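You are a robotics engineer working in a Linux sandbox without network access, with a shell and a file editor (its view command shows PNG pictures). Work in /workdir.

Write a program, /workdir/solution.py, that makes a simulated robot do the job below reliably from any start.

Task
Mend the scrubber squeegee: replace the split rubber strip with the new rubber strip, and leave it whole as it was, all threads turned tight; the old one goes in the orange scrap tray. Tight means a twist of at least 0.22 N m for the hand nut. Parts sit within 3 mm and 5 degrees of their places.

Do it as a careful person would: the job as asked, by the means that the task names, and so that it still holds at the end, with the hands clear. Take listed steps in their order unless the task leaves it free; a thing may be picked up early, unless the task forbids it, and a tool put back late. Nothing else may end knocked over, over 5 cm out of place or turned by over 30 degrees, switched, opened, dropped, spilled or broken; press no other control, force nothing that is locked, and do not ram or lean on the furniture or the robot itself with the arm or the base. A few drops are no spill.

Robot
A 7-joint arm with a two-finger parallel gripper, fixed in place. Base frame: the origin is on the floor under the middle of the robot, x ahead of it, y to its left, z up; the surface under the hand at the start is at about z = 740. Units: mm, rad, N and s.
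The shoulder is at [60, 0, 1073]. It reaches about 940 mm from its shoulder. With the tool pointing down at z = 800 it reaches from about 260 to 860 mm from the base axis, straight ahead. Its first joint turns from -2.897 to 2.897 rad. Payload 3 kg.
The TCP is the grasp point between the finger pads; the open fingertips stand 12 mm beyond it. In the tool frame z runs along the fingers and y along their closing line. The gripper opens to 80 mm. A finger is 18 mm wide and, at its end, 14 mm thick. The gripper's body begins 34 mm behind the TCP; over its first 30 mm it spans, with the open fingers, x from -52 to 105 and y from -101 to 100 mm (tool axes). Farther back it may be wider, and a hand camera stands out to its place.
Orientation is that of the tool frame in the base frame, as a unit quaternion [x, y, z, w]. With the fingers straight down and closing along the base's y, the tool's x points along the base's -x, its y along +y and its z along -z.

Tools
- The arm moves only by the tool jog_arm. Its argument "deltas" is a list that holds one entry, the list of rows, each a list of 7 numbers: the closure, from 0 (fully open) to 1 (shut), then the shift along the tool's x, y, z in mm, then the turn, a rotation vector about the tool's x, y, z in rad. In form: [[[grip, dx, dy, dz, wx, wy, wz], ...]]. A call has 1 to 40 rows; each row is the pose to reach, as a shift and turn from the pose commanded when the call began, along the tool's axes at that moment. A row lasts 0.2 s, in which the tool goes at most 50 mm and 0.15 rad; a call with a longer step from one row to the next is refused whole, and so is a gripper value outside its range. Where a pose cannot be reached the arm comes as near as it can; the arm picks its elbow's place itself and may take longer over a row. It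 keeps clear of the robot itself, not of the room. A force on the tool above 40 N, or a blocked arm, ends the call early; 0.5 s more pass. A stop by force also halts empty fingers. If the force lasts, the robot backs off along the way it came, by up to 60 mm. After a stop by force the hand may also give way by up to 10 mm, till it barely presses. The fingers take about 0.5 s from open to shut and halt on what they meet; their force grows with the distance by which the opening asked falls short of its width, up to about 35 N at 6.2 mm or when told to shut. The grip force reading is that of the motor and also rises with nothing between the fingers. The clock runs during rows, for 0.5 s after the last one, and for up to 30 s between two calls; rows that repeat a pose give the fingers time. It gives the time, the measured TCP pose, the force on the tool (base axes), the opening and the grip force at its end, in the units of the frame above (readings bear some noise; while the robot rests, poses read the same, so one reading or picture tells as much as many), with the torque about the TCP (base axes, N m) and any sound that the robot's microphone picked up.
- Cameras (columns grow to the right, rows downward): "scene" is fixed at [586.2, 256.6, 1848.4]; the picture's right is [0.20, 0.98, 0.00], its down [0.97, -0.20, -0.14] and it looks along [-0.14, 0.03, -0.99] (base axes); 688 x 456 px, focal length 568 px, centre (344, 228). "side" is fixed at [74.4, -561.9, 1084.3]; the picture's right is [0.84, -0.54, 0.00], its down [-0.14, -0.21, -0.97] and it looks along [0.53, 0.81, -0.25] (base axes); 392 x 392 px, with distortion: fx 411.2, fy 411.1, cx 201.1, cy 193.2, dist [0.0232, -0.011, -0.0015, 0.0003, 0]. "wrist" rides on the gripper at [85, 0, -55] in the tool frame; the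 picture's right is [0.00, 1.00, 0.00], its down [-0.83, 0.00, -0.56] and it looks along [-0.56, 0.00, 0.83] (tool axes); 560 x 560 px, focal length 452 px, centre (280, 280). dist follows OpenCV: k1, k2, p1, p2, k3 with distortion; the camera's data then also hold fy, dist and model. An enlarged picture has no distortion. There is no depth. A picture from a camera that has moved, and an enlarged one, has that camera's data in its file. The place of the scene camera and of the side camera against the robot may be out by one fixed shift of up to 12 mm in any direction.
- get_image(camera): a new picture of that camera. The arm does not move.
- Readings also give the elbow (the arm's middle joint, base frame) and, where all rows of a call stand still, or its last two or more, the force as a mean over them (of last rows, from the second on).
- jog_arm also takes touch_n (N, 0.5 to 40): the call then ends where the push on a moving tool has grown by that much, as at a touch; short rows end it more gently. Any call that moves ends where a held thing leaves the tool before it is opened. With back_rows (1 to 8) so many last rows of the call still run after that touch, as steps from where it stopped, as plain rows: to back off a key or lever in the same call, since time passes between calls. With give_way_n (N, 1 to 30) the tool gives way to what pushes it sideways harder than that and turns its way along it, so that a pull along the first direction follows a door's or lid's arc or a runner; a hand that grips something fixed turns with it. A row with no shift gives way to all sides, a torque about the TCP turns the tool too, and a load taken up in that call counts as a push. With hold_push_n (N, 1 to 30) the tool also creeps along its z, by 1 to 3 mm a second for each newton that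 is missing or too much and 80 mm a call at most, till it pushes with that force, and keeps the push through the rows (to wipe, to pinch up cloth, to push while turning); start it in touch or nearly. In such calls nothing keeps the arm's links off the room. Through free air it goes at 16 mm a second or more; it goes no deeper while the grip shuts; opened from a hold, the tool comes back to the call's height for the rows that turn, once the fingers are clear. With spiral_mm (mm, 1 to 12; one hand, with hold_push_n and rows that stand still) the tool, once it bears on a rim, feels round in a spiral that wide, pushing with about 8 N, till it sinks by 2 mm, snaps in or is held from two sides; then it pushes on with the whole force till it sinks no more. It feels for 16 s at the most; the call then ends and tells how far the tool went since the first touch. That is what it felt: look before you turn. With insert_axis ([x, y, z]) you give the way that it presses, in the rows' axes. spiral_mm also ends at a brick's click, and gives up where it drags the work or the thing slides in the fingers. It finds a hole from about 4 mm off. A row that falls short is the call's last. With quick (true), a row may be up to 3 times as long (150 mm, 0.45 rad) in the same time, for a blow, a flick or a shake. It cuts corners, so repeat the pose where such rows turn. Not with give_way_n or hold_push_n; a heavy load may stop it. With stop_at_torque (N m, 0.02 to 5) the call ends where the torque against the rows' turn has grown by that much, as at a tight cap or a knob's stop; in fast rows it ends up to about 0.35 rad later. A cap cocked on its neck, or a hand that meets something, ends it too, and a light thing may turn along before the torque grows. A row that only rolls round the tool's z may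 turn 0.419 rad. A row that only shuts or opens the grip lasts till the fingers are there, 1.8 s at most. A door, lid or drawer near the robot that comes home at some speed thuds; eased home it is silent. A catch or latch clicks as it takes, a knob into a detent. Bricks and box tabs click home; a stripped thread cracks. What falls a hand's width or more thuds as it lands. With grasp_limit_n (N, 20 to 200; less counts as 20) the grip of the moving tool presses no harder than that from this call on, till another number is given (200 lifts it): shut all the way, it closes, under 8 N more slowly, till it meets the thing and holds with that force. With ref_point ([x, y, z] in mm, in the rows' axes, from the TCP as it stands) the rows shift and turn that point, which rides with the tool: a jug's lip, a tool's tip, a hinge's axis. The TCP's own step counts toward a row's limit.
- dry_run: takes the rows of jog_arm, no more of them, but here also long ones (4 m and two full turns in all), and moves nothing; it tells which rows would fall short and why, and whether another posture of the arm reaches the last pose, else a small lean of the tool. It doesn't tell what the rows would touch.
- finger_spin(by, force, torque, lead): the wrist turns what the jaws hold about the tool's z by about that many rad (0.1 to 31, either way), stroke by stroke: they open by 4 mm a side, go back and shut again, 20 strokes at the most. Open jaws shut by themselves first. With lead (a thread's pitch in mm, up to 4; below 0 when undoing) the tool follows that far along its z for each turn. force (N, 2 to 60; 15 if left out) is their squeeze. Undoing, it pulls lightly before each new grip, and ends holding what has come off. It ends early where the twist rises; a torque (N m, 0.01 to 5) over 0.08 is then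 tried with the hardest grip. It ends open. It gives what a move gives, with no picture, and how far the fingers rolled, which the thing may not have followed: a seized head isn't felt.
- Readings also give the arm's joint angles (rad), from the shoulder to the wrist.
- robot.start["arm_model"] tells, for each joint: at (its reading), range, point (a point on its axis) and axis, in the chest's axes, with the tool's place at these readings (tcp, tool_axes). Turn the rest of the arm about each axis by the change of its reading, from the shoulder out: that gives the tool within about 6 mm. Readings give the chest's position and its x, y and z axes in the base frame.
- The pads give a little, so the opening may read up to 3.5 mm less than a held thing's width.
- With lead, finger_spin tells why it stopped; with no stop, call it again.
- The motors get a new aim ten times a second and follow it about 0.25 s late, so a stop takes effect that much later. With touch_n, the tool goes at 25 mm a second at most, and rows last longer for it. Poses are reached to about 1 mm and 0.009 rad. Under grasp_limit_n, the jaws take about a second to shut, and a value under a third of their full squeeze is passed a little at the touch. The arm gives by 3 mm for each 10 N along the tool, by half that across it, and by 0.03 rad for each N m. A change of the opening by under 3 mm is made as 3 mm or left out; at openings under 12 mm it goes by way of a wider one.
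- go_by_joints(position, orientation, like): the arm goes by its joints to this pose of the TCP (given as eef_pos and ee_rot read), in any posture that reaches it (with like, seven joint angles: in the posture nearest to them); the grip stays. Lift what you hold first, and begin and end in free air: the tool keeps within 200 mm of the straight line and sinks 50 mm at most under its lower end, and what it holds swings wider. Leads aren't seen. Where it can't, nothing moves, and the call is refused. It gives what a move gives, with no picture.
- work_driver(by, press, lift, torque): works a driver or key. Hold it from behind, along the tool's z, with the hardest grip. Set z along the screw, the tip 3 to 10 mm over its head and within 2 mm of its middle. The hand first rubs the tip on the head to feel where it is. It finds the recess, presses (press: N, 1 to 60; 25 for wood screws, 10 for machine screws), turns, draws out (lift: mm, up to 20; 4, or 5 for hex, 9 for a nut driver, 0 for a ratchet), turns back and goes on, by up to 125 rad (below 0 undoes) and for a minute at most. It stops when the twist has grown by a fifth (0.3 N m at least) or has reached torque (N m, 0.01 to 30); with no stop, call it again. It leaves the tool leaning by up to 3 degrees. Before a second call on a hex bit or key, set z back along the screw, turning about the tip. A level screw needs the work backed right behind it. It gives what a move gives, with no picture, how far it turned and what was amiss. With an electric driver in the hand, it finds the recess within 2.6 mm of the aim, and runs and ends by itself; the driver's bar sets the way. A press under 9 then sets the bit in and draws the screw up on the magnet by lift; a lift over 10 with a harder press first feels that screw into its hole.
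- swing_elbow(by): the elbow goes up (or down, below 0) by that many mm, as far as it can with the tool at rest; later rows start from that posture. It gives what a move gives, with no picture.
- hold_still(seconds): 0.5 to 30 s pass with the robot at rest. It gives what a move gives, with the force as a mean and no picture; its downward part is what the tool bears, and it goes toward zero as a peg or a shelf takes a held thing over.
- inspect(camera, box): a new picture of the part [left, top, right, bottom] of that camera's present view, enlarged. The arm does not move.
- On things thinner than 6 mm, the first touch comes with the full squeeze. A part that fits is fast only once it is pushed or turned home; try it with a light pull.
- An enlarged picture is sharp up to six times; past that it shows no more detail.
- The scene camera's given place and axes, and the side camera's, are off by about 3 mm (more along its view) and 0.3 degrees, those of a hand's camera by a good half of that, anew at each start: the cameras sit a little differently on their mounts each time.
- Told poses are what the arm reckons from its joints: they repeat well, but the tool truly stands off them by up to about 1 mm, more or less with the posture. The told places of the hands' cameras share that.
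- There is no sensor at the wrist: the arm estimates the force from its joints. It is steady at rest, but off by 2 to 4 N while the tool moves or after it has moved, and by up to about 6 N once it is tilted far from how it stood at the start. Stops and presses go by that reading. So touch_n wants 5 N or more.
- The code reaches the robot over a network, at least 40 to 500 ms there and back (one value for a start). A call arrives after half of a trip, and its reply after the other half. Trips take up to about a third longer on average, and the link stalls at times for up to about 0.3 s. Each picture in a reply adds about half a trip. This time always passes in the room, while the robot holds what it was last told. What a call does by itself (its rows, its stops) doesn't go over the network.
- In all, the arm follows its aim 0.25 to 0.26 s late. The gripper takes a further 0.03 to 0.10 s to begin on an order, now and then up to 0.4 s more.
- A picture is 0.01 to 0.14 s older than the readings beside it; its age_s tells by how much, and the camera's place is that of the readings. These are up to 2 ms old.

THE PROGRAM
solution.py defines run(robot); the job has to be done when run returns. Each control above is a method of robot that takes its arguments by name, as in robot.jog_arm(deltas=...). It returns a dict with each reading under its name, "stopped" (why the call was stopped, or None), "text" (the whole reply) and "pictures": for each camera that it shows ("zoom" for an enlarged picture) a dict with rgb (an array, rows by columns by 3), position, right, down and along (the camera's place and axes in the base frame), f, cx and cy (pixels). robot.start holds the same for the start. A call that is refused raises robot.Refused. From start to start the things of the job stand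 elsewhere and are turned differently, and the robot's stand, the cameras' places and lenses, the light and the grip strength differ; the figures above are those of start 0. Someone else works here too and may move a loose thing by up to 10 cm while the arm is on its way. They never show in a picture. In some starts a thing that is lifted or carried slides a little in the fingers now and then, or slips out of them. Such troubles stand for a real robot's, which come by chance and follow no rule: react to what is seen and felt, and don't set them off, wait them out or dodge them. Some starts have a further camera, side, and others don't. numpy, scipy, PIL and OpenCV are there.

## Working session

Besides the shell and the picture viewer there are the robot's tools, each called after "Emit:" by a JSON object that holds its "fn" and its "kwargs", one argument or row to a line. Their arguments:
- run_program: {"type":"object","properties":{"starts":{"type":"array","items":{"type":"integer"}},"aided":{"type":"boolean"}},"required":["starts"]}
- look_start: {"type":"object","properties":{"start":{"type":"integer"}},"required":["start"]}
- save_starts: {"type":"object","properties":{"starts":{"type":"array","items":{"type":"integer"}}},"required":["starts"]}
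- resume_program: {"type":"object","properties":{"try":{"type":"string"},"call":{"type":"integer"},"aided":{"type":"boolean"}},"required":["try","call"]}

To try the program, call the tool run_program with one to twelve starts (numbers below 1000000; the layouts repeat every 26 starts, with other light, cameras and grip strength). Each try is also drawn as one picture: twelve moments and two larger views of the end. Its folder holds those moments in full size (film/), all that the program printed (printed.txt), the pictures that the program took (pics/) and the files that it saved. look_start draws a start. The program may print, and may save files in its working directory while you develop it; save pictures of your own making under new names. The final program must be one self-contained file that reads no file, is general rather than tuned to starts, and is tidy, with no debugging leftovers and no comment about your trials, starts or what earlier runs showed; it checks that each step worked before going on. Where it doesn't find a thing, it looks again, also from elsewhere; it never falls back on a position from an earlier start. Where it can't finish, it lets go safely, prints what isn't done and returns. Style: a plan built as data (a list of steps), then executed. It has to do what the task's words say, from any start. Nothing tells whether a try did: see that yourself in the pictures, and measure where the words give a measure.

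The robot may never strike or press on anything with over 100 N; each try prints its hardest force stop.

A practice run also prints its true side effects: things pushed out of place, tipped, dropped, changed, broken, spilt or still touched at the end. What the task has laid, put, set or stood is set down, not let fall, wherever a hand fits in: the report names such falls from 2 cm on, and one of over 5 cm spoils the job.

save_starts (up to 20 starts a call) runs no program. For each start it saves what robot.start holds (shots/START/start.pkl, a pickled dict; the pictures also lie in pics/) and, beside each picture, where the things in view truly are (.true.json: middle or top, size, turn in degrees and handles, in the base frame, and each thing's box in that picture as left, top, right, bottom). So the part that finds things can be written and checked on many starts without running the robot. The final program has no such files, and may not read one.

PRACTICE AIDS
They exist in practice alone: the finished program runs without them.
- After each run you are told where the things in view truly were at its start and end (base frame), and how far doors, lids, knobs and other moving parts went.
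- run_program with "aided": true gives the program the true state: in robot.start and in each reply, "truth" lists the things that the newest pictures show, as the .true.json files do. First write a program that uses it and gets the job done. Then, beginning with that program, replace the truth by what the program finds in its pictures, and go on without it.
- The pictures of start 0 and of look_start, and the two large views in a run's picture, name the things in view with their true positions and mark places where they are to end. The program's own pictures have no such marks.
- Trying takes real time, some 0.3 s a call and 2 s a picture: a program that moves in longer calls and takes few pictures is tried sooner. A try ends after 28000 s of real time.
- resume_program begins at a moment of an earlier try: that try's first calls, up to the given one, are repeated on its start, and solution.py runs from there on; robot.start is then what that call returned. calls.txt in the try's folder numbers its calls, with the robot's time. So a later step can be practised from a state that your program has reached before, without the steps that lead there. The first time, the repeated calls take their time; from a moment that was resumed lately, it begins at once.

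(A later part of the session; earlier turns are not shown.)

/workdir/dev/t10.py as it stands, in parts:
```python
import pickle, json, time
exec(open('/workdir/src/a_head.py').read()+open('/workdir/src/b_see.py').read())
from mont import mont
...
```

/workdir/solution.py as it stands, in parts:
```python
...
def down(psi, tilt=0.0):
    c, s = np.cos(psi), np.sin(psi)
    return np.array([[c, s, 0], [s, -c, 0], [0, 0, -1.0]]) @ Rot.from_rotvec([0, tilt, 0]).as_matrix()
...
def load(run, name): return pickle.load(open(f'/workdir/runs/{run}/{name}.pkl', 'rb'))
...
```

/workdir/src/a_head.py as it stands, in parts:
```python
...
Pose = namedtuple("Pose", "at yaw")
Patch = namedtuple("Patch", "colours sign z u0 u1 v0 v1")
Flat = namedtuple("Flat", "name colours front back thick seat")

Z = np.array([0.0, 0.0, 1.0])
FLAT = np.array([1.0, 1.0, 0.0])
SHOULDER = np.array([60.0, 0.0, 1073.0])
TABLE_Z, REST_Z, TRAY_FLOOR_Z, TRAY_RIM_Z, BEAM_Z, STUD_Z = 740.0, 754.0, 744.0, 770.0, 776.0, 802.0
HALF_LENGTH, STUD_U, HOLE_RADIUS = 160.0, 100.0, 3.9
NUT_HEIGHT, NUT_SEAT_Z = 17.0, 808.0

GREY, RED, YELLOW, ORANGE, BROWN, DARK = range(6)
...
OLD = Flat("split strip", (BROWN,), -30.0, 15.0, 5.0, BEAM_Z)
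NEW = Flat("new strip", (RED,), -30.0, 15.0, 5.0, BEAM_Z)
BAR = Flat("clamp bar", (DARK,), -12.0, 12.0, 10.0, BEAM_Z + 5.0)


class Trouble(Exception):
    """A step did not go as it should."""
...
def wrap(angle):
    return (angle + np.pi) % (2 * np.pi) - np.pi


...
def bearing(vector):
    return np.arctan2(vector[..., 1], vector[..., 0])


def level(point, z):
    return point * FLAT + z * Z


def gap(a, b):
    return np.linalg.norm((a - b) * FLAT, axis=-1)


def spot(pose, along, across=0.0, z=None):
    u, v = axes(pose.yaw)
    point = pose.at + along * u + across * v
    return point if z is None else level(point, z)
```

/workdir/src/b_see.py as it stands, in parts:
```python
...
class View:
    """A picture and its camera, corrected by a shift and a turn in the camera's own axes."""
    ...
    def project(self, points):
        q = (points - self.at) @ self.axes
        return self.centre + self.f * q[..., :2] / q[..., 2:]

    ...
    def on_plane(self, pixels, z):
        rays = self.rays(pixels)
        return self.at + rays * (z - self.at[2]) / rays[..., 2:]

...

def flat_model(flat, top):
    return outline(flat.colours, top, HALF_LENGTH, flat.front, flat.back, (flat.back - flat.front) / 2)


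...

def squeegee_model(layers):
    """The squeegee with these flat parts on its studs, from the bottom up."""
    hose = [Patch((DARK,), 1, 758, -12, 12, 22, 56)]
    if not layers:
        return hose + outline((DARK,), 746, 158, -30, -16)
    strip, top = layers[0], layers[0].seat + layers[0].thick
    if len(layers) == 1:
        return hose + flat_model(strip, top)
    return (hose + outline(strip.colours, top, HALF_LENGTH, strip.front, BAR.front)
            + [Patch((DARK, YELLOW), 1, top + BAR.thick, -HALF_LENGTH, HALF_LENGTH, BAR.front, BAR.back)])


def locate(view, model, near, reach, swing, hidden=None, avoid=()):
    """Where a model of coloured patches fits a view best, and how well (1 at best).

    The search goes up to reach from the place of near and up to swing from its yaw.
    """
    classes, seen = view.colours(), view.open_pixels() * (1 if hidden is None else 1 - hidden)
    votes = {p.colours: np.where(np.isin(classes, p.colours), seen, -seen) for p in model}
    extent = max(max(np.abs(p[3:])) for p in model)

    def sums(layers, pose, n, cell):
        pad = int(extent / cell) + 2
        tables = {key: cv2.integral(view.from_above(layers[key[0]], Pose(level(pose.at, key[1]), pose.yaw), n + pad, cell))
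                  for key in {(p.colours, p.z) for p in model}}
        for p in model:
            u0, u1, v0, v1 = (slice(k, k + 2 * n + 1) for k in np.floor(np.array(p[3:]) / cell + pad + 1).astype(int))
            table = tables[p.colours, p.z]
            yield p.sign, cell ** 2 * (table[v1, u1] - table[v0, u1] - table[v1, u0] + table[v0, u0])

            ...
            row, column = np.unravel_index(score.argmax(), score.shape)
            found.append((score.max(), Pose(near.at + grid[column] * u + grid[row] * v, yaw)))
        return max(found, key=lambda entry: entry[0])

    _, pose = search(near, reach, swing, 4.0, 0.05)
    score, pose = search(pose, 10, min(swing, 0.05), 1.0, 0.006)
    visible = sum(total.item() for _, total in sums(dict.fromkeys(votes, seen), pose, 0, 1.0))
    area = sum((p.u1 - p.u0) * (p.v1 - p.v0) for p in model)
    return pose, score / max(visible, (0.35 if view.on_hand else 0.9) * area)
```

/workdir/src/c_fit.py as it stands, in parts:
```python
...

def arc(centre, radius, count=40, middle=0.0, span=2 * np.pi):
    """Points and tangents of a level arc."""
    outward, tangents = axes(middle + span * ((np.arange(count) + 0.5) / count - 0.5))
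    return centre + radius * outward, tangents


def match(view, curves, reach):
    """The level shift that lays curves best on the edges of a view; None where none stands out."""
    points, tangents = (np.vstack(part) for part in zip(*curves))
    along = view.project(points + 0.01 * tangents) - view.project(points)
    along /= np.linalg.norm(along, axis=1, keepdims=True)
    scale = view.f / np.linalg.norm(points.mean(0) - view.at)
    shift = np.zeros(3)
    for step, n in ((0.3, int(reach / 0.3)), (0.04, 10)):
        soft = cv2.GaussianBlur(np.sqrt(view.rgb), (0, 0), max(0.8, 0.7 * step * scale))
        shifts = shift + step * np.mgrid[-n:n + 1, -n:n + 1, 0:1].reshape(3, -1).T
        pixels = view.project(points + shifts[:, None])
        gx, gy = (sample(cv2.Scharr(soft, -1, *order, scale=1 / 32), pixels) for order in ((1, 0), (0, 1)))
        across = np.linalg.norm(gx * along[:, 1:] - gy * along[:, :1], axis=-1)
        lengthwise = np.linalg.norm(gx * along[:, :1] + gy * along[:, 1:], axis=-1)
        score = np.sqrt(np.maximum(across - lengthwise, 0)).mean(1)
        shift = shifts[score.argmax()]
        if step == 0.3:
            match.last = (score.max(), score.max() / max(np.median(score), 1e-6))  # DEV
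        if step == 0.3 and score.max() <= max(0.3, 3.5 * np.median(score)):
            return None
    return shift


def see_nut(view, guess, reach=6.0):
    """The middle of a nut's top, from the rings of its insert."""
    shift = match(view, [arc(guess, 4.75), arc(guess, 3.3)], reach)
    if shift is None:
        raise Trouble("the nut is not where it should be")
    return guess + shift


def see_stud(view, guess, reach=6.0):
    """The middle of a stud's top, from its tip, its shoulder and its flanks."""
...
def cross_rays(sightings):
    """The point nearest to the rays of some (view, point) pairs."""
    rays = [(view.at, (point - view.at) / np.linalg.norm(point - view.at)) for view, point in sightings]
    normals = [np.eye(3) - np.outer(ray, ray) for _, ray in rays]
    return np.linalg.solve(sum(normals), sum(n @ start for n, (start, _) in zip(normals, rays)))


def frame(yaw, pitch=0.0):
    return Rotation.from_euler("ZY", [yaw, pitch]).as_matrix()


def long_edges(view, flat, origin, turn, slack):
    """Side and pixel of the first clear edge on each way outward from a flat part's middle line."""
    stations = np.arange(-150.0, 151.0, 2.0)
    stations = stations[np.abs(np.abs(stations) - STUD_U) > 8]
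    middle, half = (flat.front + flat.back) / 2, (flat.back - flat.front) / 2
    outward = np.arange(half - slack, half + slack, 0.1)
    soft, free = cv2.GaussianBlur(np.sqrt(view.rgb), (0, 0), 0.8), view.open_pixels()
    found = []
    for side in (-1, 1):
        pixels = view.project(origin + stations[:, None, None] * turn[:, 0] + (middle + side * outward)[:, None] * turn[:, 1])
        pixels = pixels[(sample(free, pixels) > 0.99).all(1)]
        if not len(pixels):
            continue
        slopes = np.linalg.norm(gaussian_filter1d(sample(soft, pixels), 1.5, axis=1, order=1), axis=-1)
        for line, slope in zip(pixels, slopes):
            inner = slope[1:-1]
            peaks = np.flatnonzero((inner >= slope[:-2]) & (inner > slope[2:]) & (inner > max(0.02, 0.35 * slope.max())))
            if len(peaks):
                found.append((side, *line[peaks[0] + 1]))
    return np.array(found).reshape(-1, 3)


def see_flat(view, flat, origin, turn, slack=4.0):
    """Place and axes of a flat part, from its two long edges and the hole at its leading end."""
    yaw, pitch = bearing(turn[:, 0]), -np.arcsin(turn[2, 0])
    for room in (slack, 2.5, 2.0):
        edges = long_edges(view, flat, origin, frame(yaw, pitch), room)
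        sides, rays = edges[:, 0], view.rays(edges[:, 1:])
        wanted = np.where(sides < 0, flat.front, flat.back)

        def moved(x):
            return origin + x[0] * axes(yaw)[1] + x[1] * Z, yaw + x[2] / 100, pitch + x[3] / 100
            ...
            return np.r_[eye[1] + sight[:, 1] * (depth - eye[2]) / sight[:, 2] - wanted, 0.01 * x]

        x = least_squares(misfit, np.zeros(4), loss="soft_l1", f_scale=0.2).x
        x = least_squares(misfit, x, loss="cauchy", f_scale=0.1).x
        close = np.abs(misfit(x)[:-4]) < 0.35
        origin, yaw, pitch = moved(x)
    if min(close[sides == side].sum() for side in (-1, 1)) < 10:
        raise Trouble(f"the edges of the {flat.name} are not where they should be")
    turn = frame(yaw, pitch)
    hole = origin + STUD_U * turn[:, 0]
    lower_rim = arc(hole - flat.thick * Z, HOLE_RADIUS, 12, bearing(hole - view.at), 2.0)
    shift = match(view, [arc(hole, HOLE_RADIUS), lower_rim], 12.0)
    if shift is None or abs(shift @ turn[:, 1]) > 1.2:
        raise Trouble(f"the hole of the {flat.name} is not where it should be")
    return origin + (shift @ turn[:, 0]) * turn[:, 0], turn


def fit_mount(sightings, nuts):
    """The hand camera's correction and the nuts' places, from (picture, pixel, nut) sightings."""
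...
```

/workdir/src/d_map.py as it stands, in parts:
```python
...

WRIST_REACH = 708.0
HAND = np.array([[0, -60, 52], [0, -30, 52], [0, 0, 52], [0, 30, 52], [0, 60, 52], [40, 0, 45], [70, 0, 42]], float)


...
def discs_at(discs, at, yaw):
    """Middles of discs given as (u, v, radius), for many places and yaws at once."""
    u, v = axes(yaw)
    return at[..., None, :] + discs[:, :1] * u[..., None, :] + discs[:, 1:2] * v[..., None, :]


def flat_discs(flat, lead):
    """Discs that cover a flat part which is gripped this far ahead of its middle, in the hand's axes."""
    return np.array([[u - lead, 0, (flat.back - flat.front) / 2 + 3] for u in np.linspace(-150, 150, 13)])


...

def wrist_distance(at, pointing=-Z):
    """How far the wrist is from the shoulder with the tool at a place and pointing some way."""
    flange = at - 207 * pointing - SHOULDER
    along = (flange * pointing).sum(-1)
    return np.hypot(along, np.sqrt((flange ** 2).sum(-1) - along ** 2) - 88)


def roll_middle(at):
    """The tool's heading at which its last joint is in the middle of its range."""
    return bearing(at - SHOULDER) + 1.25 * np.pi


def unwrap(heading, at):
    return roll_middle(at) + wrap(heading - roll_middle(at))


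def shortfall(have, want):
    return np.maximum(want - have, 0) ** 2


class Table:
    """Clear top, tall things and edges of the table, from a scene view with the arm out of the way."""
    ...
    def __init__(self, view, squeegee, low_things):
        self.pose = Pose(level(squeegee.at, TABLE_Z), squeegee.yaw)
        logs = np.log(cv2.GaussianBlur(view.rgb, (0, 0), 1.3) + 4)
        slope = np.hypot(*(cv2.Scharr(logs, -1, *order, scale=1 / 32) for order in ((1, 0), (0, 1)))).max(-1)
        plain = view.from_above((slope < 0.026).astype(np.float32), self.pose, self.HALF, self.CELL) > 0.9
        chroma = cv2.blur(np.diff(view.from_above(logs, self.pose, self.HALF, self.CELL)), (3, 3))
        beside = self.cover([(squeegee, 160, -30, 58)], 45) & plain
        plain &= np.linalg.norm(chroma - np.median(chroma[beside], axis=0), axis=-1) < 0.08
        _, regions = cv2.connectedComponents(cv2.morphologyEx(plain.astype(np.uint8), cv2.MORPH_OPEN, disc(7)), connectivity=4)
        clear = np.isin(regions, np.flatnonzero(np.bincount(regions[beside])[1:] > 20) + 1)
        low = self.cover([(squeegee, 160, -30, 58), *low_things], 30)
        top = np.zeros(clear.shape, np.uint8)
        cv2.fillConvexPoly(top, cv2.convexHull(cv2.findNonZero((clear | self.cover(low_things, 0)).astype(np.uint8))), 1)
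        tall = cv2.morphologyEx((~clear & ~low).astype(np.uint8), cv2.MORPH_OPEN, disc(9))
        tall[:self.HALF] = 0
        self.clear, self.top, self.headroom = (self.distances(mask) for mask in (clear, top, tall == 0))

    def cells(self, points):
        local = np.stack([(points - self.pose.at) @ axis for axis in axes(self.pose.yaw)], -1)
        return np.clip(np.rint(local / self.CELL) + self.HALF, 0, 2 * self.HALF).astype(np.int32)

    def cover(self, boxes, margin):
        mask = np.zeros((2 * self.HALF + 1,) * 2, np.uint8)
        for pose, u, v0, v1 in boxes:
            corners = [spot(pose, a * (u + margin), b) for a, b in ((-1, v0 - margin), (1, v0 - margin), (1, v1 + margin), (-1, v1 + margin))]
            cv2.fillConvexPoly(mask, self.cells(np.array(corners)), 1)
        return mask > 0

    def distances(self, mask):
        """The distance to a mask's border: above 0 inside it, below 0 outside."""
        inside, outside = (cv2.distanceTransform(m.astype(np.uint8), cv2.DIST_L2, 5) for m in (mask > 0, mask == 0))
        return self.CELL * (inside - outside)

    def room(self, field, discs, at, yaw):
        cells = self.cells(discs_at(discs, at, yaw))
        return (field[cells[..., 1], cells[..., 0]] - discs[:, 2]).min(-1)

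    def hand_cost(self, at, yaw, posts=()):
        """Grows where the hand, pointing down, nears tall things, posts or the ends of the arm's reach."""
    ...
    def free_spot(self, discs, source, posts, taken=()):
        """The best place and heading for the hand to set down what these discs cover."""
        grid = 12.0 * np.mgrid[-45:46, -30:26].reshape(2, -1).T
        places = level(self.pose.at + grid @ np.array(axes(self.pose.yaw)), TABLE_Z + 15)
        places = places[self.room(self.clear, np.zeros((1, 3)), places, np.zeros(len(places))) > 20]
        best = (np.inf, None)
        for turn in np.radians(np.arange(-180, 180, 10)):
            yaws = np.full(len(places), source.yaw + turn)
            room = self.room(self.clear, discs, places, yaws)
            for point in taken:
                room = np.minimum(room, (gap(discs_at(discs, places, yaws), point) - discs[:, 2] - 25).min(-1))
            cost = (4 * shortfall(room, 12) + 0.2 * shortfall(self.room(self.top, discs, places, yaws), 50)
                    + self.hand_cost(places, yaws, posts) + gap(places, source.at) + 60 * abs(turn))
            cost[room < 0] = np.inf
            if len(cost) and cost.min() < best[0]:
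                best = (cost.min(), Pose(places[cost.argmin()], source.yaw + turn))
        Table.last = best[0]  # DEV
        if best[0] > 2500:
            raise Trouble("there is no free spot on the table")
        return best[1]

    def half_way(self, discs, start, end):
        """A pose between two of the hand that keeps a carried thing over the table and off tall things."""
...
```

```bash
cd /workdir/src; python - <<'E'
import re
a=open('a_head.py').read()
a=a.replace('''Flat = namedtuple("Flat", "name colours front back thick seat")
''','''Flat = namedtuple("Flat", "name colours front back thick seat")
Nut = namedtuple("Nut", "name u thick")
Hold = namedtuple("Hold", "thing offset axes")
Step = namedtuple("Step", "name action args")
''')
a=a.replace('NUT_HEIGHT, NUT_SEAT_Z = 17.0, 808.0','NUT_SEAT_Z, NUT_FREE_Z, THREAD_PITCH = 808.0, 814.0, 1.0')
a=a.replace('''BAR = Flat("clamp bar", (DARK,), -12.0, 12.0, 10.0, BEAM_Z + 5.0)
''','''BAR = Flat("clamp bar", (DARK,), -12.0, 12.0, 10.0, BEAM_Z + 5.0)
NUTS = (Nut("first hand nut", STUD_U, 17.0), Nut("second hand nut", -STUD_U, 17.0))
TRAY = Flat("scrap tray", (ORANGE, YELLOW), -55.0, 55.0, 30.0, TABLE_Z)
''')
a=a.rstrip('\n')+'''


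def frame(yaw, pitch=0.0):
    return Rotation.from_euler("ZY", [yaw, pitch]).as_matrix()


def middle(flat):
    return (flat.front + flat.back) / 2


def extent(thing):
    """Half the length of a thing, and its front and back across it."""
    if thing in NUTS:
        return 15.0, -15.0, 15.0
    return 180.0 if thing is TRAY else HALF_LENGTH, thing.front, thing.back


def corners(pose, box, margin=0.0):
    u, front, back = np.add(box, [margin, -margin, margin])
    return np.array([spot(pose, *corner) for corner in ((-u, front), (u, front), (u, back), (-u, back))])


'''
open('a_head.py','w').write(a)

b=open('b_see.py').read()
i=b.index('def flat_model'); j=b.index('def squeegee_model')
b=b[:i]+'''def model_of(thing, top):
    u, front, back = extent(thing)
    return outline(thing.colours, top - 6 if thing in NUTS else top, u, front, back, min((back - front) / 2, 20))


'''+b[j:]
b=b.replace('hose + flat_model(strip, top)','hose + model_of(strip, top)')
b=b.replace('''        return mask


def outline''','''        return mask

    def shadow(self, outlines):
        """1 where the picture shows what lies inside any of these outlines."""
        mask = np.zeros(self.rgb.shape[:2], np.float32)
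        for points in outlines:
            cv2.fillConvexPoly(mask, np.rint(self.project(points)).astype(np.int32), 1)
        return mask


def outline''')
b=b.replace("    extent = max(max(np.abs(p[3:])) for p in model)","    size = max(max(np.abs(p[3:])) for p in model)").replace("int(extent / cell)","int(size / cell)")
b=b.replace("return pose, score / max(visible, (0.35 if view.on_hand else 0.9) * area)","return pose, score / max(visible, min(0.9 * area, 5000 if view.on_hand else np.inf))")
open('b_see.py','w').write(b)
a=open('a_head.py').read()
a=a.replace('Nut = namedtuple("Nut", "name u thick")','Nut = namedtuple("Nut", "name colours u thick")').replace('Nut("first hand nut", STUD_U, 17.0), Nut("second hand nut", -STUD_U, 17.0)','Nut("first hand nut", (YELLOW,), STUD_U, 17.0), Nut("second hand nut", (YELLOW,), -STUD_U, 17.0)')
open('a_head.py','w').write(a)

c=open('c_fit.py').read()
c=c.replace('''def frame(yaw, pitch=0.0):
    return Rotation.from_euler("ZY", [yaw, pitch]).as_matrix()


''','')
c=c.replace('''    middle, half = (flat.front + flat.back) / 2, (flat.back - flat.front) / 2
    outward = np.arange(half - slack, half + slack, 0.1)''','''    outward = (flat.back - flat.front) / 2 + np.arange(-slack, slack, 0.1)''')
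c=c.replace("(middle + side * outward)","(middle(flat) + side * outward)")
c=c.replace('''def see_flat(view, flat, origin, turn, slack=4.0):
    """Place and axes of a flat part, from its two long edges and the hole at its leading end."""''','''def see_edges(view, flat, origin, turn, slack=4.0):
    """Place and axes of a flat part from its two long edges, which leave open where it is lengthwise."""''')
c=c.replace('''    turn = frame(yaw, pitch)
    hole = origin''','''    return origin, frame(yaw, pitch)


def see_flat(view, flat, origin, turn):
    """Place and axes of a flat part, from its two long edges and the hole at its leading end."""
    origin, turn = see_edges(view, flat, origin, turn)
    hole = origin''')
c=c.replace("def arc(centre, radius, count=40, middle=0.0, span=2 * np.pi):","def arc(centre, radius, count=40, towards=0.0, span=2 * np.pi):").replace("axes(middle + span","axes(towards + span")
open('c_fit.py','w').write(c)

d=open('d_map.py').read()
i=d.index('    def cover'); j=d.index('    def distances')
d=d[:i]+'''    def cover(self, boxes, margin):
        mask = np.zeros((2 * self.HALF + 1,) * 2, np.uint8)
        for pose, box in boxes:
            cv2.fillConvexPoly(mask, self.cells(corners(pose, box, margin)), 1)
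        return mask > 0

'''+d[j:]
d=d.replace("self.cover([(squeegee, 160, -30, 58)], 45)","self.cover([(squeegee, SQUEEGEE_BOX)], 45)").replace("self.cover([(squeegee, 160, -30, 58), *low_things], 30)","self.cover([(squeegee, SQUEEGEE_BOX), *low_things], 35)")
d=d.replace("WRIST_REACH = 708.0\n","WRIST_REACH = 708.0\nSQUEEGEE_BOX = (HALF_LENGTH, -30.0, 58.0)\n")
d=d.replace('''def roll_middle''','''def within_reach(at):
    while wrist_distance(at) > WRIST_REACH:
        at = at - 5 * axes(bearing(at - SHOULDER))[0]
    return at


def roll_middle''')
d=d.replace('''                    + self.hand_cost(places, yaws, posts) + gap(places, source.at) + 60 * abs(turn))''','''                    + self.hand_cost(places, yaws, posts) + 0.5 * shortfall(WRIST_REACH - wrist_distance(places), 45)
                    + gap(places, source.at) + 60 * abs(turn))''')
i=d.index('def flat_discs'); j=d.index('def wrist_distance')
d=d[:i]+'''def load_discs(thing, lead):
    """Discs that cover a thing, gripped this far ahead of its middle, and the fingers beside it."""
    u, front, back = extent(thing)
    half = (back - front) / 2
    body = [[0, 0, 20]] if thing in NUTS else [[along - lead, 0, half + 3] for along in np.linspace(10 - u, u - 10, 13)]
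    return np.array(body + [[0, side * (half + 17), 13] for side in (-1, 1)], float)


'''+d[j:]
open('d_map.py','w').write(d)
E
cat > e_arm.py <<'E'


# ---------------------------------------------------------------- the arm

FINE_SHIFT, FINE_TURN = 1.0, 0.009
NUT_OPENING = 47.0


def upright(heading):
    """The tool's axes with the fingers pointing down and its x along a heading."""
    return frame(heading) * [1, -1, -1]


def heading_of(turn):
    return np.arctan2(turn[1, 0] + turn[0, 1], turn[0, 0] - turn[1, 1])


def rotation(vector):
    return Rotation.from_rotvec(vector).as_matrix()


def rotation_vector(turn):
    return Rotation.from_matrix(turn).as_rotvec()


class Arm:
    """Moves of the tool to poses in the base frame. The aim is the pose last commanded."""

    def __init__(self, robot):
        self.robot, self.reading, self.closure = robot, robot.start, 0.0
        self.aim_at, self.aim_axes = self.at, self.axes
        self.loaded = False

    @property
    def at(self):
        return np.array(self.reading["eef_pos"], float)

    @property
    def axes(self):
        return Rotation.from_quat(self.reading["ee_rot"]).as_matrix()

    @property
    def width(self):
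        return self.reading["grip_width"]

    @property
    def twist(self):
        return self.reading["ft_torque"][2]

    def jog(self, rows, **options):
        """Run rows; True where the touch that was asked for ended them."""
        rows = np.array(rows, float)
        self.reading, self.closure = self.robot.jog_arm(deltas=[rows.tolist()], **options), rows[-1, 0]
        stopped, short = self.reading["stopped"], any(key.startswith("out of reach") for key in self.reading)
        aim_at, aim_axes = self.aim_at + self.aim_axes @ rows[-1, 1:4], self.aim_axes @ rotation(rows[-1, 4:])
        shift, turn = self.at - aim_at, rotation_vector(self.axes @ aim_axes.T)
        trust = 1.0 if stopped or short else 0.25
        self.aim_at = aim_at + shift * np.where(np.abs(shift) > 1.1 * FINE_SHIFT, 1.0, trust)
        self.aim_axes = rotation(turn * np.where(np.abs(turn) > FINE_TURN, 1.0, trust)) @ aim_axes
        if self.loaded and self.width < 15:
            self.loaded = False
            raise Trouble("the part slipped out of the fingers")
        if short:
            raise Trouble("a pose is out of reach")
        if stopped and "touch_n" not in options:
            raise Trouble(stopped)
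        return bool(stopped)

    def go(self, at, turn=None, pace=None, **options):
        """Go straight to a pose, turning the way round that the wrist allows; True where a touch ended it."""
        turn = self.aim_axes if turn is None else turn
        pace = pace or (25.0 if self.loaded else 45.0)
        ends = []
        for place, tool in ((self.aim_at, self.aim_axes), (at, turn)):
            heading = unwrap(heading_of(tool), place)
            ends.append(np.r_[place, heading, rotation_vector(upright(heading).T @ tool)])
        way = ends[1] - ends[0]
        count = int(max(np.linalg.norm(way[:3]) / pace, np.linalg.norm(way[3:]) / 0.11)) + 1
        poses = np.linspace(*ends, count + 1)[1:]
        for part in np.array_split(poses, (count + 39) // 40):
            rows = [[self.closure, *(pose[:3] - self.aim_at) @ self.aim_axes,
                     *rotation_vector(self.aim_axes.T @ upright(pose[3]) @ rotation(pose[4:]))] for pose in part]
            if self.jog(rows, **options):
                return True
        return False

    def feel(self, rise, touch=7.0):
        """Go slowly up, or down below 0, till a touch; tell how far short of the whole way it stopped."""
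        goal = self.aim_at + rise * Z
        return abs(self.at[2] - goal[2]) if self.go(goal, pace=2.0, touch_n=touch) else 0.0

    def open(self, width):
        self.loaded = False
        self.jog([[1 - min(width, 80) / 80, 0, 0, 0, 0, 0, 0]])

    def shut(self, least, most):
        self.jog([[1, 0, 0, 0, 0, 0, 0]])
        if not least < self.width < most:
            raise Trouble(f"the fingers shut to {self.width} mm, which is not the part's width")

    def screw(self, angle):
        """Turn a nut in the grip, following its thread; above 0 tightens."""
        count = int(abs(angle) / 0.4) + 1
        shares = [*np.arange(1, count + 1) / count, 1.0]
        rise = THREAD_PITCH * angle / (2 * np.pi)
        shut = [[1, 0, 0, 0, 0, 0, 0]] if self.closure < 1 else []
        self.jog(shut + [[1, 0, 0, share * rise, 0, 0, share * angle] for share in shares])

    def swing(self, angle):
        """Let go of a nut and turn round it."""
        count = int(abs(angle) / 0.4) + 1
        self.jog([[1 - NUT_OPENING / 80, 0, 0, 0, 0, 0, share * angle] for share in [*np.arange(count + 1) / count, 1.0]])
E
cat > f_job.py <<'E'


# ---------------------------------------------------------------- the job

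CRUISE_Z, LOOKOUT_Z, LOOKOUT_RADIUS = 840.0, 1080.0, 340.0
LEAD, NUT_GRIP_DEPTH = 40.0, 2.5
GRIP_HEIGHT = {OLD: 5.5, NEW: 5.0, BAR: 3.5}
TIGHT_TWIST = 0.32


def grips(flat, pose):
    """Tool poses for gripping a flat part, from upright near its middle to leaning near its end."""
    near = [(LEAD, 0, 0), (LEAD + 15, 0, 0), (LEAD + 15, 5, 0)]
    far = sorted(((90.0, pitch, roll) for pitch in range(0, 21, 5) for roll in range(-15, 16, 5)), key=lambda g: g[1] + 2 * abs(g[2]))
    for lead, pitch, roll in near + far:
        at = spot(pose, lead, middle(flat), pose.at[2] + GRIP_HEIGHT[flat] - 0.3 * abs(roll))
        yield at, upright(pose.yaw) @ rotation(np.radians([roll, -pitch, 0]))


def reachable_grip(flat, pose):
    for at, turn in grips(flat, pose):
        if wrist_distance(at, turn[:, 2]) <= WRIST_REACH:
            return at, turn
    raise Trouble(f"the {flat.name} is out of reach")


class Job:
    """What is known about the things, and the actions that the plan is made of."""

    def __init__(self, robot):
        self.robot, self.arm = robot, Arm(robot)
        self.mount, self.scene_shift = np.zeros(6), np.zeros(3)
        self.mounted, self.loose, self.hold = [OLD, BAR, *NUTS], {}, None
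        self.squeegee = self.table = None

    # ------------------------------------------------------------ looking

    def look(self):
        return View(self.robot.get_image(camera="wrist")["pictures"]["wrist"], self.mount, on_hand=True)

    def scene(self):
        view = View(self.robot.get_image(camera="scene")["pictures"]["scene"])
        view.at = view.at + self.scene_shift
        return view

    def lookouts(self, view):
        """Places for the hand beside the table, those first from which it hides least of a scene view."""
        work = view.on_plane(view.centre, TABLE_Z)
        ahead = bearing(work - SHOULDER)
        zone = np.array([work + 400 * side * axes(ahead)[1] - back * axes(ahead)[0] for side in np.linspace(-1, 1, 9) for back in (0, 200)])

        def hiding(turn):
            hand = level(SHOULDER + LOOKOUT_RADIUS * axes(ahead + turn)[0], LOOKOUT_Z)
            shadows = view.on_plane(view.project(hand + np.outer([0, 120, 300], Z)), TABLE_Z)
            return shortfall(gap(shadows[:, None], zone).min(), 260) + 2000 * abs(turn) + 1e6 * (abs(ahead + turn) > 2.5), hand

        return [hand for _, hand in sorted(map(hiding, (-1.3, -0.9, -0.45, 0.01, 0.46, 0.91, 1.31)), key=lambda entry: entry[0])]

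    def survey(self, attempt):
        """Take the hand out of the scene camera's way and find everything afresh."""
        lookout = self.lookouts(View(self.robot.start["pictures"]["scene"]))[attempt]
        self.travel(lookout, upright(roll_middle(lookout)))
        view = self.scene()
        if self.table is None:
            self.find_first(view)
        for thing, pose in self.loose.items():
            others = [self.place_of(nut) for nut in NUTS if thing in NUTS and nut is not thing]
            found, score = locate(view, model_of(thing, pose.at[2]), pose, 130, 0 if thing in NUTS else 0.7, avoid=others)
            if score > 0.6:
                self.loose[thing] = found
            log("  survey", thing.name, found.at, np.degrees(found.yaw), score)  # DEV
        hidden = view.shadow(corners(pose, extent(thing), 5) for thing, pose in self.loose.items())
        layers = [part for part in self.mounted if part not in NUTS]
        found, score = locate(view, squeegee_model(layers), self.squeegee, 130, 0.7, hidden)
        log("  survey squeegee", found.at, np.degrees(found.yaw), score)  # DEV
        if score > 0.55:
            self.squeegee = found
        self.table = Table(view, self.squeegee, [(pose, extent(thing)) for thing, pose in self.loose.items()])

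    def find_first(self, view):
        centre = view.on_plane(view.centre, TABLE_Z)
        self.squeegee, score = locate(view, squeegee_model([OLD, BAR]), Pose(centre, 0.0), 400, np.pi)
        if score < 0.6:
            raise Trouble("the squeegee is not to be seen")
        for thing, top in ((NEW, REST_Z + NEW.thick), (TRAY, TRAY_RIM_Z)):
            near = Pose(level(self.squeegee.at, top), self.squeegee.yaw - np.pi / 2)
            self.loose[thing], score = locate(view, model_of(thing, top), near, 650, np.pi / 2)
            if score < 0.7:
                raise Trouble(f"the {thing.name} is not to be seen")

    def place_of(self, nut):
        return self.loose[nut].at if nut in self.loose else spot(self.squeegee, nut.u, 0, NUT_SEAT_Z)

    def find_near(self, thing, guess, view, hidden=None):
        """A thing's pose in a view of the hand camera, by its colour."""
        pose, score = locate(view, model_of(thing, guess.at[2]), guess, 60, 0 if thing in NUTS else 0.3, hidden)
        log("  near", thing.name, pose.at, np.degrees(pose.yaw), score)  # DEV
        if score < 0.6:
            raise Trouble(f"the {thing.name} is not where it was")
        return pose

    def look_from(self, point, heading, back, above):
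        self.travel(within_reach(point - back * axes(heading)[0] + above * Z), upright(heading))
        return self.look()

    def find_nut(self, nut, heading):
        """The middle of a nut's top from two looks, which leave the hand over it."""
        top = self.place_of(nut)
        high = self.look_from(top, heading, 50, 85)
        first = see_nut(high, self.find_near(nut, Pose(top, 0.0), high).at)
        low = self.look_from(first, heading, 0, 25)
        top = cross_rays([(high, first), (low, see_nut(low, first, 9.0))])
        log("  nut", first, top)  # DEV
        return top

    def find_studs(self, across):
        """Measure the squeegee's pose by its studs, with the hand this far across it."""
        tops = []
        for u in (-STUD_U, STUD_U):
            pose = self.squeegee
            self.travel(spot(pose, u - LEAD, across, CRUISE_Z - 10), self.tool_for(pose)[1])
            tops.append(see_stud(self.look(), spot(pose, u, 0, STUD_Z), 12.0))
        log("  studs", tops, gap(*tops))  # DEV
        if abs(gap(*tops) - 2 * STUD_U) > 1.5:
            raise Trouble("the studs are not where they should be")
        self.squeegee = Pose(level(np.mean(tops, axis=0), TABLE_Z), bearing(tops[1] - tops[0]))

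    def see_held(self):
        """Measure how the held thing sits in the fingers; tell its pose."""
        view, (thing, offset, turn) = self.look(), self.hold
        at, turn = view.tool_at + view.tool_axes @ offset, view.tool_axes @ turn
        at, turn = (see_nut(view, at), turn) if thing in NUTS else see_flat(view, thing, at, turn)
        self.hold = Hold(thing, (at - view.tool_at) @ view.tool_axes, view.tool_axes.T @ turn)
        log("  held", thing.name, self.hold.offset, np.degrees(rotation_vector(self.hold.axes @ upright(0))))  # DEV
        return Pose(at, bearing(turn[:, 0]))

    def nut_top(self, swing):
        """The middle of the top of the nut between the fingers, seen before and after a swing round it."""
        sightings = []
        for angle in (0.0, swing):
            if angle:
                self.arm.swing(angle)
            view = self.look()
            sightings.append((view, see_nut(view, view.tool_at + NUT_GRIP_DEPTH * Z)))
        log("  nut top", cross_rays(sightings), self.arm.at)  # DEV
        return cross_rays(sightings)

    # ------------------------------------------------------------ moving and handling

    def tool_for(self, pose):
        """The tool's pose that brings the held thing, level, to a pose."""
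        if self.hold is None:
            return pose.at, upright(pose.yaw)
        turn = frame(pose.yaw) @ self.hold.axes.T
        return pose.at - turn @ self.hold.offset, turn

    @property
    def lead(self):
        """How far ahead of the held thing's middle the fingers are."""
        return -self.hold.offset @ self.hold.axes[:, 0]

    def travel(self, at, turn):
        """Go to a pose of the tool: straight if it is near, else up, across the table and down."""
        arm = self.arm
        start, end = Pose(arm.aim_at, heading_of(arm.aim_axes)), Pose(at, heading_of(turn))
        if gap(start.at, at) > 60 or abs(wrap(end.yaw - start.yaw)) > 0.3:
            heights = np.maximum([start.at[2], at[2]], CRUISE_Z)
            if start.at[2] < heights[0] - 12:
                arm.go(level(start.at, heights[0]))
            if self.table and gap(start.at, at) > 220:
                via = self.table.half_way(load_discs(self.hold.thing, self.lead) if self.hold else HAND, start, end)
                arm.go(level(via.at, heights.mean()), frame(via.yaw - end.yaw) @ turn)
            if at[2] < heights[1] - 12:
                arm.go(level(at, heights[1]), turn)
        arm.go(at, turn)

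    def take(self, thing, at, turn):
        """Lift the thing in the grip, which has this place and these axes, clear of what it lay on."""
        arm = self.arm
        self.hold, arm.loaded = Hold(thing, (at - arm.at) @ arm.axes, arm.axes.T @ turn), True
        if arm.feel(30, touch=10):
            self.hold = None
            raise Trouble(f"the {thing.name} does not come free")
        self.loose.pop(thing, None)
        self.mounted = [part for part in self.mounted if part is not thing]
        self.see_held()

    def lower_onto(self, at, turn, opening):
        """Bring the open fingers down round a thing."""
        self.arm.open(opening)
        self.arm.go(at + 20 * Z, turn)
        if self.arm.feel(at[2] - self.arm.aim_at[2]) > 2.5:
            raise Trouble("the fingers came down on something")

    def pick_flat(self, flat):
        if flat in self.mounted:
            self.find_studs(middle(flat))
            pose = Pose(level(self.squeegee.at, flat.seat + flat.thick), self.squeegee.yaw)
        else:
            pose = self.loose[flat]
            pose = self.find_near(flat, pose, self.look_from(spot(pose, 110), pose.yaw, 0, 150))
            at, turn = reachable_grip(flat, pose)
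            self.travel(at + 50 * Z, turn)
            at, turn = see_flat(self.look(), flat, pose.at, frame(pose.yaw))
            pose = self.loose[flat] = Pose(at, bearing(turn[:, 0]))
            log("  flat", at, np.degrees([pose.yaw, turn[2, 0]]))  # DEV
        width = flat.back - flat.front
        at, turn = reachable_grip(flat, pose)
        self.lower_onto(level(at, max(at[2], TABLE_Z + 13)), turn, width + 20)
        self.arm.shut(width - 4, width + 3)
        self.take(flat, pose.at, frame(pose.yaw))

    def grip_nut(self, nut, heading):
        top = self.find_nut(nut, heading)
        self.lower_onto(top - NUT_GRIP_DEPTH * Z, upright(heading), NUT_OPENING + 4)
        self.arm.shut(28, 36)
        if self.arm.width > 32.3:
            self.arm.swing(np.pi / 8)
            self.arm.shut(28, 36)
        return top

    def let_go(self, room=14.0):
        self.hold = None
        self.arm.open(self.arm.width + room)
        self.arm.go(self.arm.aim_at + 30 * Z, pace=10.0)

    def set_down(self, pose, room=14.0):
        """Lower the held thing till it, or the fingertips beside it, rest at a pose, and let go."""
        thing, (at, turn) = self.hold.thing, self.tool_for(pose)
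        self.travel(at + 40 * Z, turn)
        short = self.arm.feel(-46, touch=6) - 6
        log("  set down short", short)  # DEV
        if not -4 < short < 12:
            raise Trouble(f"the {thing.name} did not come to rest where it should")
        self.loose[thing] = pose
        self.let_go(room)

    def park(self):
        """Set the held thing down on a free spot of the table."""
        thing, hand = self.hold.thing, Pose(self.arm.at, heading_of(self.arm.axes))
        posts, taken = [spot(self.squeegee, u) for u in (-STUD_U, STUD_U)], ()
        if thing in NUTS and BAR in self.mounted:
            discs = load_discs(BAR, LEAD)
            bar = self.table.free_spot(discs, Pose(spot(self.squeegee, LEAD), self.squeegee.yaw), posts)
            taken = discs_at(discs, bar.at, np.array(bar.yaw))
        if thing in NUTS:
            posts, hand = [spot(self.squeegee, u) for u in np.linspace(-150, 150, 7)], Pose(hand.at, self.squeegee.yaw - np.pi / 2)
        free = self.table.free_spot(load_discs(thing, self.lead), hand, posts, taken)
        log("  park", free.at, np.degrees(free.yaw), Table.last)  # DEV
        across = 0.0 if thing in NUTS else -middle(thing)
        self.set_down(Pose(spot(free, -self.lead, across, TABLE_Z + thing.thick), free.yaw))

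    def free_hand(self):
        """After trouble: set down what is still held, open the fingers and rise."""
        arm = self.arm
        if self.hold and arm.loaded:
            arm.go(level(arm.aim_at, max(arm.aim_at[2], CRUISE_Z)), pace=10.0)
            self.park()
        elif self.hold:
            thing, offset, turn = self.hold
            at = level(arm.at + arm.axes @ offset, TABLE_Z + thing.thick)
            self.loose[thing], self.hold = Pose(at, bearing((arm.axes @ turn)[:, 0])), None
            self.mounted = [part for part in self.mounted if part is not thing]
        if arm.closure == 1:
            self.let_go()

    def line_up(self, goal, holes):
        """Bring the held thing's holes, which lie this far along it, over their places in a goal pose."""
        arm = self.arm
        self.travel(*self.tool_for(goal))
        for allowed in (0.6, 0.7, 0.9, 1.1, 1.1, 1.2, 1.3):
            pose = self.see_held()
            miss = max(gap(spot(pose, u), spot(goal, u)) for u in holes)
            log("  miss", miss, pose.at - goal.at, np.degrees(wrap(pose.yaw - goal.yaw)))  # DEV
            if miss <= allowed:
                return pose
            if miss > 2.5:
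                arm.go(*self.tool_for(goal))
                continue
            turn = frame(FINE_TURN * round(wrap(goal.yaw - pose.yaw) / FINE_TURN) if len(holes) > 1 else 0.0)
            shift = (goal.at - arm.at - turn @ (pose.at - arm.at)) * FLAT @ arm.axes
            arm.go(arm.aim_at + arm.aim_axes @ (FINE_SHIFT * np.round(shift / FINE_SHIFT)), turn @ arm.aim_axes)
        raise Trouble(f"the {self.hold.thing.name} does not line up with the studs")

    def spin(self, way, half_turns):
        """Turn a nut by half turns, way +1 to tighten and -1 to undo; it stays in the grip."""
        for count in range(half_turns):
            if count:
                self.arm.swing(-way * np.pi)
            self.arm.screw(way * np.pi)

    def spin_and_see(self, way, half_turns):
        """Spin a nut, then centre the open fingers on it for more; tell its top."""
        self.spin(way, half_turns)
        top = self.nut_top(-way * np.pi)
        self.arm.go(top - NUT_GRIP_DEPTH * Z, upright(heading_of(self.arm.aim_axes)))
        return top

    def tighten(self):
        """Turn a nut on in small steps till it twists back hard; tell its top."""
        arm, twists, turned, step = self.arm, [], 0.0, 0.1
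        arm.shut(28, 36)
        settled = arm.width
        for _ in range(130):
            arm.screw(step)
            turned, settled = turned + step, min(settled, arm.width)
            twists.append(arm.twist)
            idle = np.median(twists[:-5]) if len(twists) > 12 else 0.0
            twist = np.mean(twists[-5:]) - idle
            log(f"{arm.twist:.2f}/{arm.width - settled:.1f}", end=" ")  # DEV
            if len(twists) >= 3 and (twist >= TIGHT_TWIST or twist >= 0.2 and arm.width > settled + 0.8):
                log("\n  tight", idle, twist)  # DEV
                return self.nut_top(-np.pi)
            if turned > np.pi + (1.0 if twist > 0.08 else 0.0):
                arm.swing(-np.pi)
                arm.shut(28, 36)
                turned, settled = turned - np.pi, arm.width
        raise Trouble("the nut does not come tight")

    # ------------------------------------------------------------ actions of the plan

    def gauge_cameras(self):
        """Correct both cameras' told places by looks at the nuts from several sides."""
        sightings, tops, coarse = [], [], [self.place_of(nut) for nut in NUTS]
        for k, nut in enumerate(NUTS):
            top = coarse[k]
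            for n, (turn, back, above) in enumerate(((1.5, 55, 90), (1.5, 0, 25), (0, 45, 42), (-1.5, 45, 42), (-1.5, 0, 25))):
                view = self.look_from(top, roll_middle(top) + turn * (1 - 2 * k), back, above)
                top = see_nut(view, top if n else self.find_near(nut, Pose(top, 0.0), view).at)
                sightings.append((view.picture, view.project(top), k))
            tops.append(top)
        self.mount, tops = fit_mount(sightings, tops)
        log("  mount", self.mount * [1, 1, 1, 1000, 1000, 1000], tops, gap(*tops), tops - coarse)  # DEV
        if abs(gap(*tops) - 2 * STUD_U) > 1.5 or gap(tops, coarse).max() > 25:
            raise Trouble("the squeegee has moved")
        self.scene_shift = (tops - coarse).mean(0) * FLAT

    def take_off_nut(self, nut):
        if nut not in self.mounted:
            return
        top = self.grip_nut(nut, roll_middle(self.place_of(nut)) - np.pi / 2)
        for _ in range(3):
            half_turns = int(2 * (NUT_FREE_Z - top[2]) / THREAD_PITCH) - 1
            if half_turns > 1:
                top = self.spin_and_see(-1, half_turns)
        if top[2] < NUT_FREE_Z - 1.5 * THREAD_PITCH:
            raise Trouble("the nut does not come undone")
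        self.spin(-1, 4)
        self.take(nut, level(top, NUT_FREE_Z), frame(heading_of(self.arm.axes)))
        self.park()

    def take_off_bar(self):
        if BAR in self.mounted:
            self.pick_flat(BAR)
            self.park()

    def scrap_old_strip(self):
        self.pick_flat(OLD)
        tray = self.loose[TRAY]
        self.travel(*self.tool_for(Pose(spot(tray, 115 - self.lead, -middle(OLD), TRAY_RIM_Z + 35), tray.yaw)))
        view = self.look()
        near = Pose(view.tool_at + view.tool_axes @ self.hold.offset + (self.lead + 10) * view.tool_axes[:, 0], tray.yaw)
        hidden = view.shadow([corners(near, (80, OLD.front, OLD.back), 2)])
        tray = self.loose[TRAY] = self.find_near(TRAY, tray, view, hidden)
        self.set_down(Pose(spot(tray, 0, -middle(OLD), TRAY_FLOOR_Z + OLD.thick), tray.yaw), room=7.0)
        strip = self.find_near(OLD, self.loose[OLD], self.look_from(spot(tray, 110), tray.yaw, 0, 150))
        if (np.abs((corners(strip, extent(OLD)) - tray.at) @ frame(tray.yaw))[:, :2] > [180, 55]).any():
            raise Trouble("the split strip does not lie in the tray")
        del self.loose[OLD]

    def lay_on(self, flat):
        self.pick_flat(flat)
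        if self.lead > LEAD + 35:
            self.park()
            self.pick_flat(flat)
        self.find_studs(-45)
        seated = Pose(level(self.squeegee.at, flat.seat + flat.thick), self.squeegee.yaw)
        pose = self.line_up(Pose(level(seated.at, STUD_Z + flat.thick + 5), seated.yaw), (-STUD_U, STUD_U))
        offset, turn = self.hold[1:]
        short = self.arm.feel(-10, touch=6)
        view = self.look()
        expected = view.tool_axes @ turn
        _, tilted = see_edges(view, flat, view.tool_at + view.tool_axes @ offset, expected)
        log("  threading", short, np.degrees(tilted[2, 0] - expected[2, 0]))  # DEV
        if short or abs(tilted[2, 0] - expected[2, 0]) > 0.015:
            raise Trouble(f"the {flat.name} does not go over the studs")
        short = self.arm.feel(seated.at[2] - 5 - (pose.at[2] - 10), touch=6) - 5
        log("  laid short", short)  # DEV
        self.loose[flat] = seated
        self.let_go()
        self.arm.go(level(self.arm.aim_at, CRUISE_Z))
        at, turn = see_edges(self.look(), flat, seated.at, frame(seated.yaw))
        log("  laid", at - seated.at, np.degrees([wrap(bearing(turn[:, 0]) - seated.yaw), turn[2, 0]]))  # DEV
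        if max(np.linalg.norm(at + u * turn[:, 0] - spot(seated, u)) for u in (0, STUD_U)) > 3:
            raise Trouble(f"the {flat.name} is not in its seat")
        del self.loose[flat]
        self.mounted.append(flat)

    def set_on_stud(self, nut):
        """Carry a loose nut to the tip of its stud; tell where its top is then."""
        arm = self.arm
        top = self.grip_nut(nut, self.loose[nut].yaw)
        self.take(nut, top, frame(heading_of(arm.axes)))
        stud = spot(self.squeegee, nut.u, 0, STUD_Z)
        heading = roll_middle(stud) + np.pi / 2
        stud = see_stud(self.look_from(stud, heading, 45, 35), stud, 12.0)
        for nudge in (0.0, 1.2, -1.2):
            goal = Pose(stud + nudge * axes(heading)[0] + (nut.thick + 4) * Z, heading)
            pose = self.line_up(goal, (0.0,))
            short = arm.feel(NUT_FREE_Z - 5 - pose.at[2], touch=6) - 5
            log("  nut short", short)  # DEV
            if abs(short) < 2.5:
                self.hold, arm.loaded = None, False
                self.mounted.append(nut)
                return level(stud, NUT_FREE_Z)
            arm.go(arm.aim_at + 10 * Z)
        raise Trouble("the nut does not go onto its stud")

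    def screw_on_nut(self, nut):
        if nut in self.mounted:
            top = self.grip_nut(nut, roll_middle(self.place_of(nut)) + np.pi / 2)
        else:
            top = self.set_on_stud(nut)
        for _ in range(3):
            half_turns = int(2 * (top[2] - NUT_SEAT_Z) / THREAD_PITCH - 1.5)
            if half_turns > 0:
                top = self.spin_and_see(+1, half_turns)
        if top[2] > NUT_SEAT_Z + 1.5 * THREAD_PITCH:
            raise Trouble("the nut does not take the thread")
        if abs(self.tighten()[2] - NUT_SEAT_Z) > THREAD_PITCH:
            raise Trouble("the nut is not down on the bar")
        self.let_go(room=4.0)

    def stand_clear(self):
        """The survey before this action has taken the hand away; all that is left is to check."""
        if set(self.mounted) != {NEW, BAR, *NUTS}:
            raise Trouble("the squeegee is not whole")


PLAN = [
    Step("gauge the cameras", Job.gauge_cameras, ()),
    Step("take off the first hand nut", Job.take_off_nut, (NUTS[0],)),
    Step("take off the second hand nut", Job.take_off_nut, (NUTS[1],)),
    Step("take off the clamp bar", Job.take_off_bar, ()),
    Step("put the split strip in the scrap tray", Job.scrap_old_strip, ()),
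    Step("lay the new strip on the studs", Job.lay_on, (NEW,)),
    Step("lay the clamp bar on the studs", Job.lay_on, (BAR,)),
    Step("screw the first hand nut on tight", Job.screw_on_nut, (NUTS[0],)),
    Step("screw the second hand nut on tight", Job.screw_on_nut, (NUTS[1],)),
    Step("stand clear", Job.stand_clear, ()),
]
ATTEMPTS = 5


def carry_out(job, step):
    for attempt in range(ATTEMPTS):
        try:
            job.free_hand()
            job.survey(attempt)
            step.action(job, *step.args)
            return True
        except (Trouble, job.robot.Refused) as trouble:
            print(f"{step.name}: {trouble}")
            log_trouble()  # DEV
    return False


def run(robot):
    job = Job(robot)
    for number, step in enumerate(PLAN):
        log("STEP", step.name)  # DEV
        if not carry_out(job, step):
            try:
                job.free_hand()
            except (Trouble, robot.Refused) as trouble:
                print(f"letting go: {trouble}")
            print("Not done:", "; ".join(left.name for left in PLAN[number:]))
            return
    print("The squeegee is mended.")
E
cat > ../dev/tail.py <<'E'


# DEV tail
import traceback, builtins
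np.set_printoptions(precision=2, suppress=True, linewidth=220)
_S = dict(n=0, t=0.0, seen={}, job=None)
_file = open('log.txt', 'w')
def _fmt(a):
    if isinstance(a, (float, np.floating)): return '%.2f' % a
    if isinstance(a, (list, np.ndarray)): return ' '.join(str(np.array(a)).split())
    return str(a)
def log(*a, end='\n'):
    _file.write(('[%d %.0f] ' % (_S['n'], _S['t']) if end == '\n' else '') + ' '.join(map(_fmt, a)) + end); _file.flush()
def log_trouble():
    tb = traceback.format_exc().strip().split('\n')
    log('TROUBLE', tb[-1][:200], '<', ' '.join(l.split(', in ')[-1] for l in tb if l.strip().startswith('File')), 'match', np.array(getattr(match, 'last', 0)))
class _Proxy:
    def __init__(self, robot): self._r = robot; self.start = robot.start; self.Refused = robot.Refused
    def __getattr__(self, name):
        def call(**kw):
            r = getattr(self._r, name)(**kw); _S['n'] += 1; _S['t'] = r.get('clock', _S['t'])
            if r.get('stopped') and 'as much as was asked' not in r['stopped']: log('STOP', r['stopped'][:200], r.get('eef_pos'), r.get('contact_force'))
            for k in r:
                if k.startswith('out of reach') or 'sound' in k or 'heard' in k: log('KEY', k[:150], str(r[k])[:150])
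            job = _S['job']; held = job.hold.thing.name.split()[-1] if job and job.hold else None
            names = {}
            for t in r.get('truth') or []:
                names.setdefault(t['name'], []).append(np.r_[t.get('centre', t.get('top')), t['yaw'], t.get('tilt', 0)])
            for nm, ps in names.items():
                old = _S['seen'].setdefault(nm, [])
                for p in ps:
                    if held and job.arm.loaded and held in nm and np.linalg.norm(p[:2] - job.arm.at[:2]) < (60 if held == 'nut' else 400) and job.hold.thing.name.split()[0] in nm + ' first second':
                        if 'eef_pos' in r:
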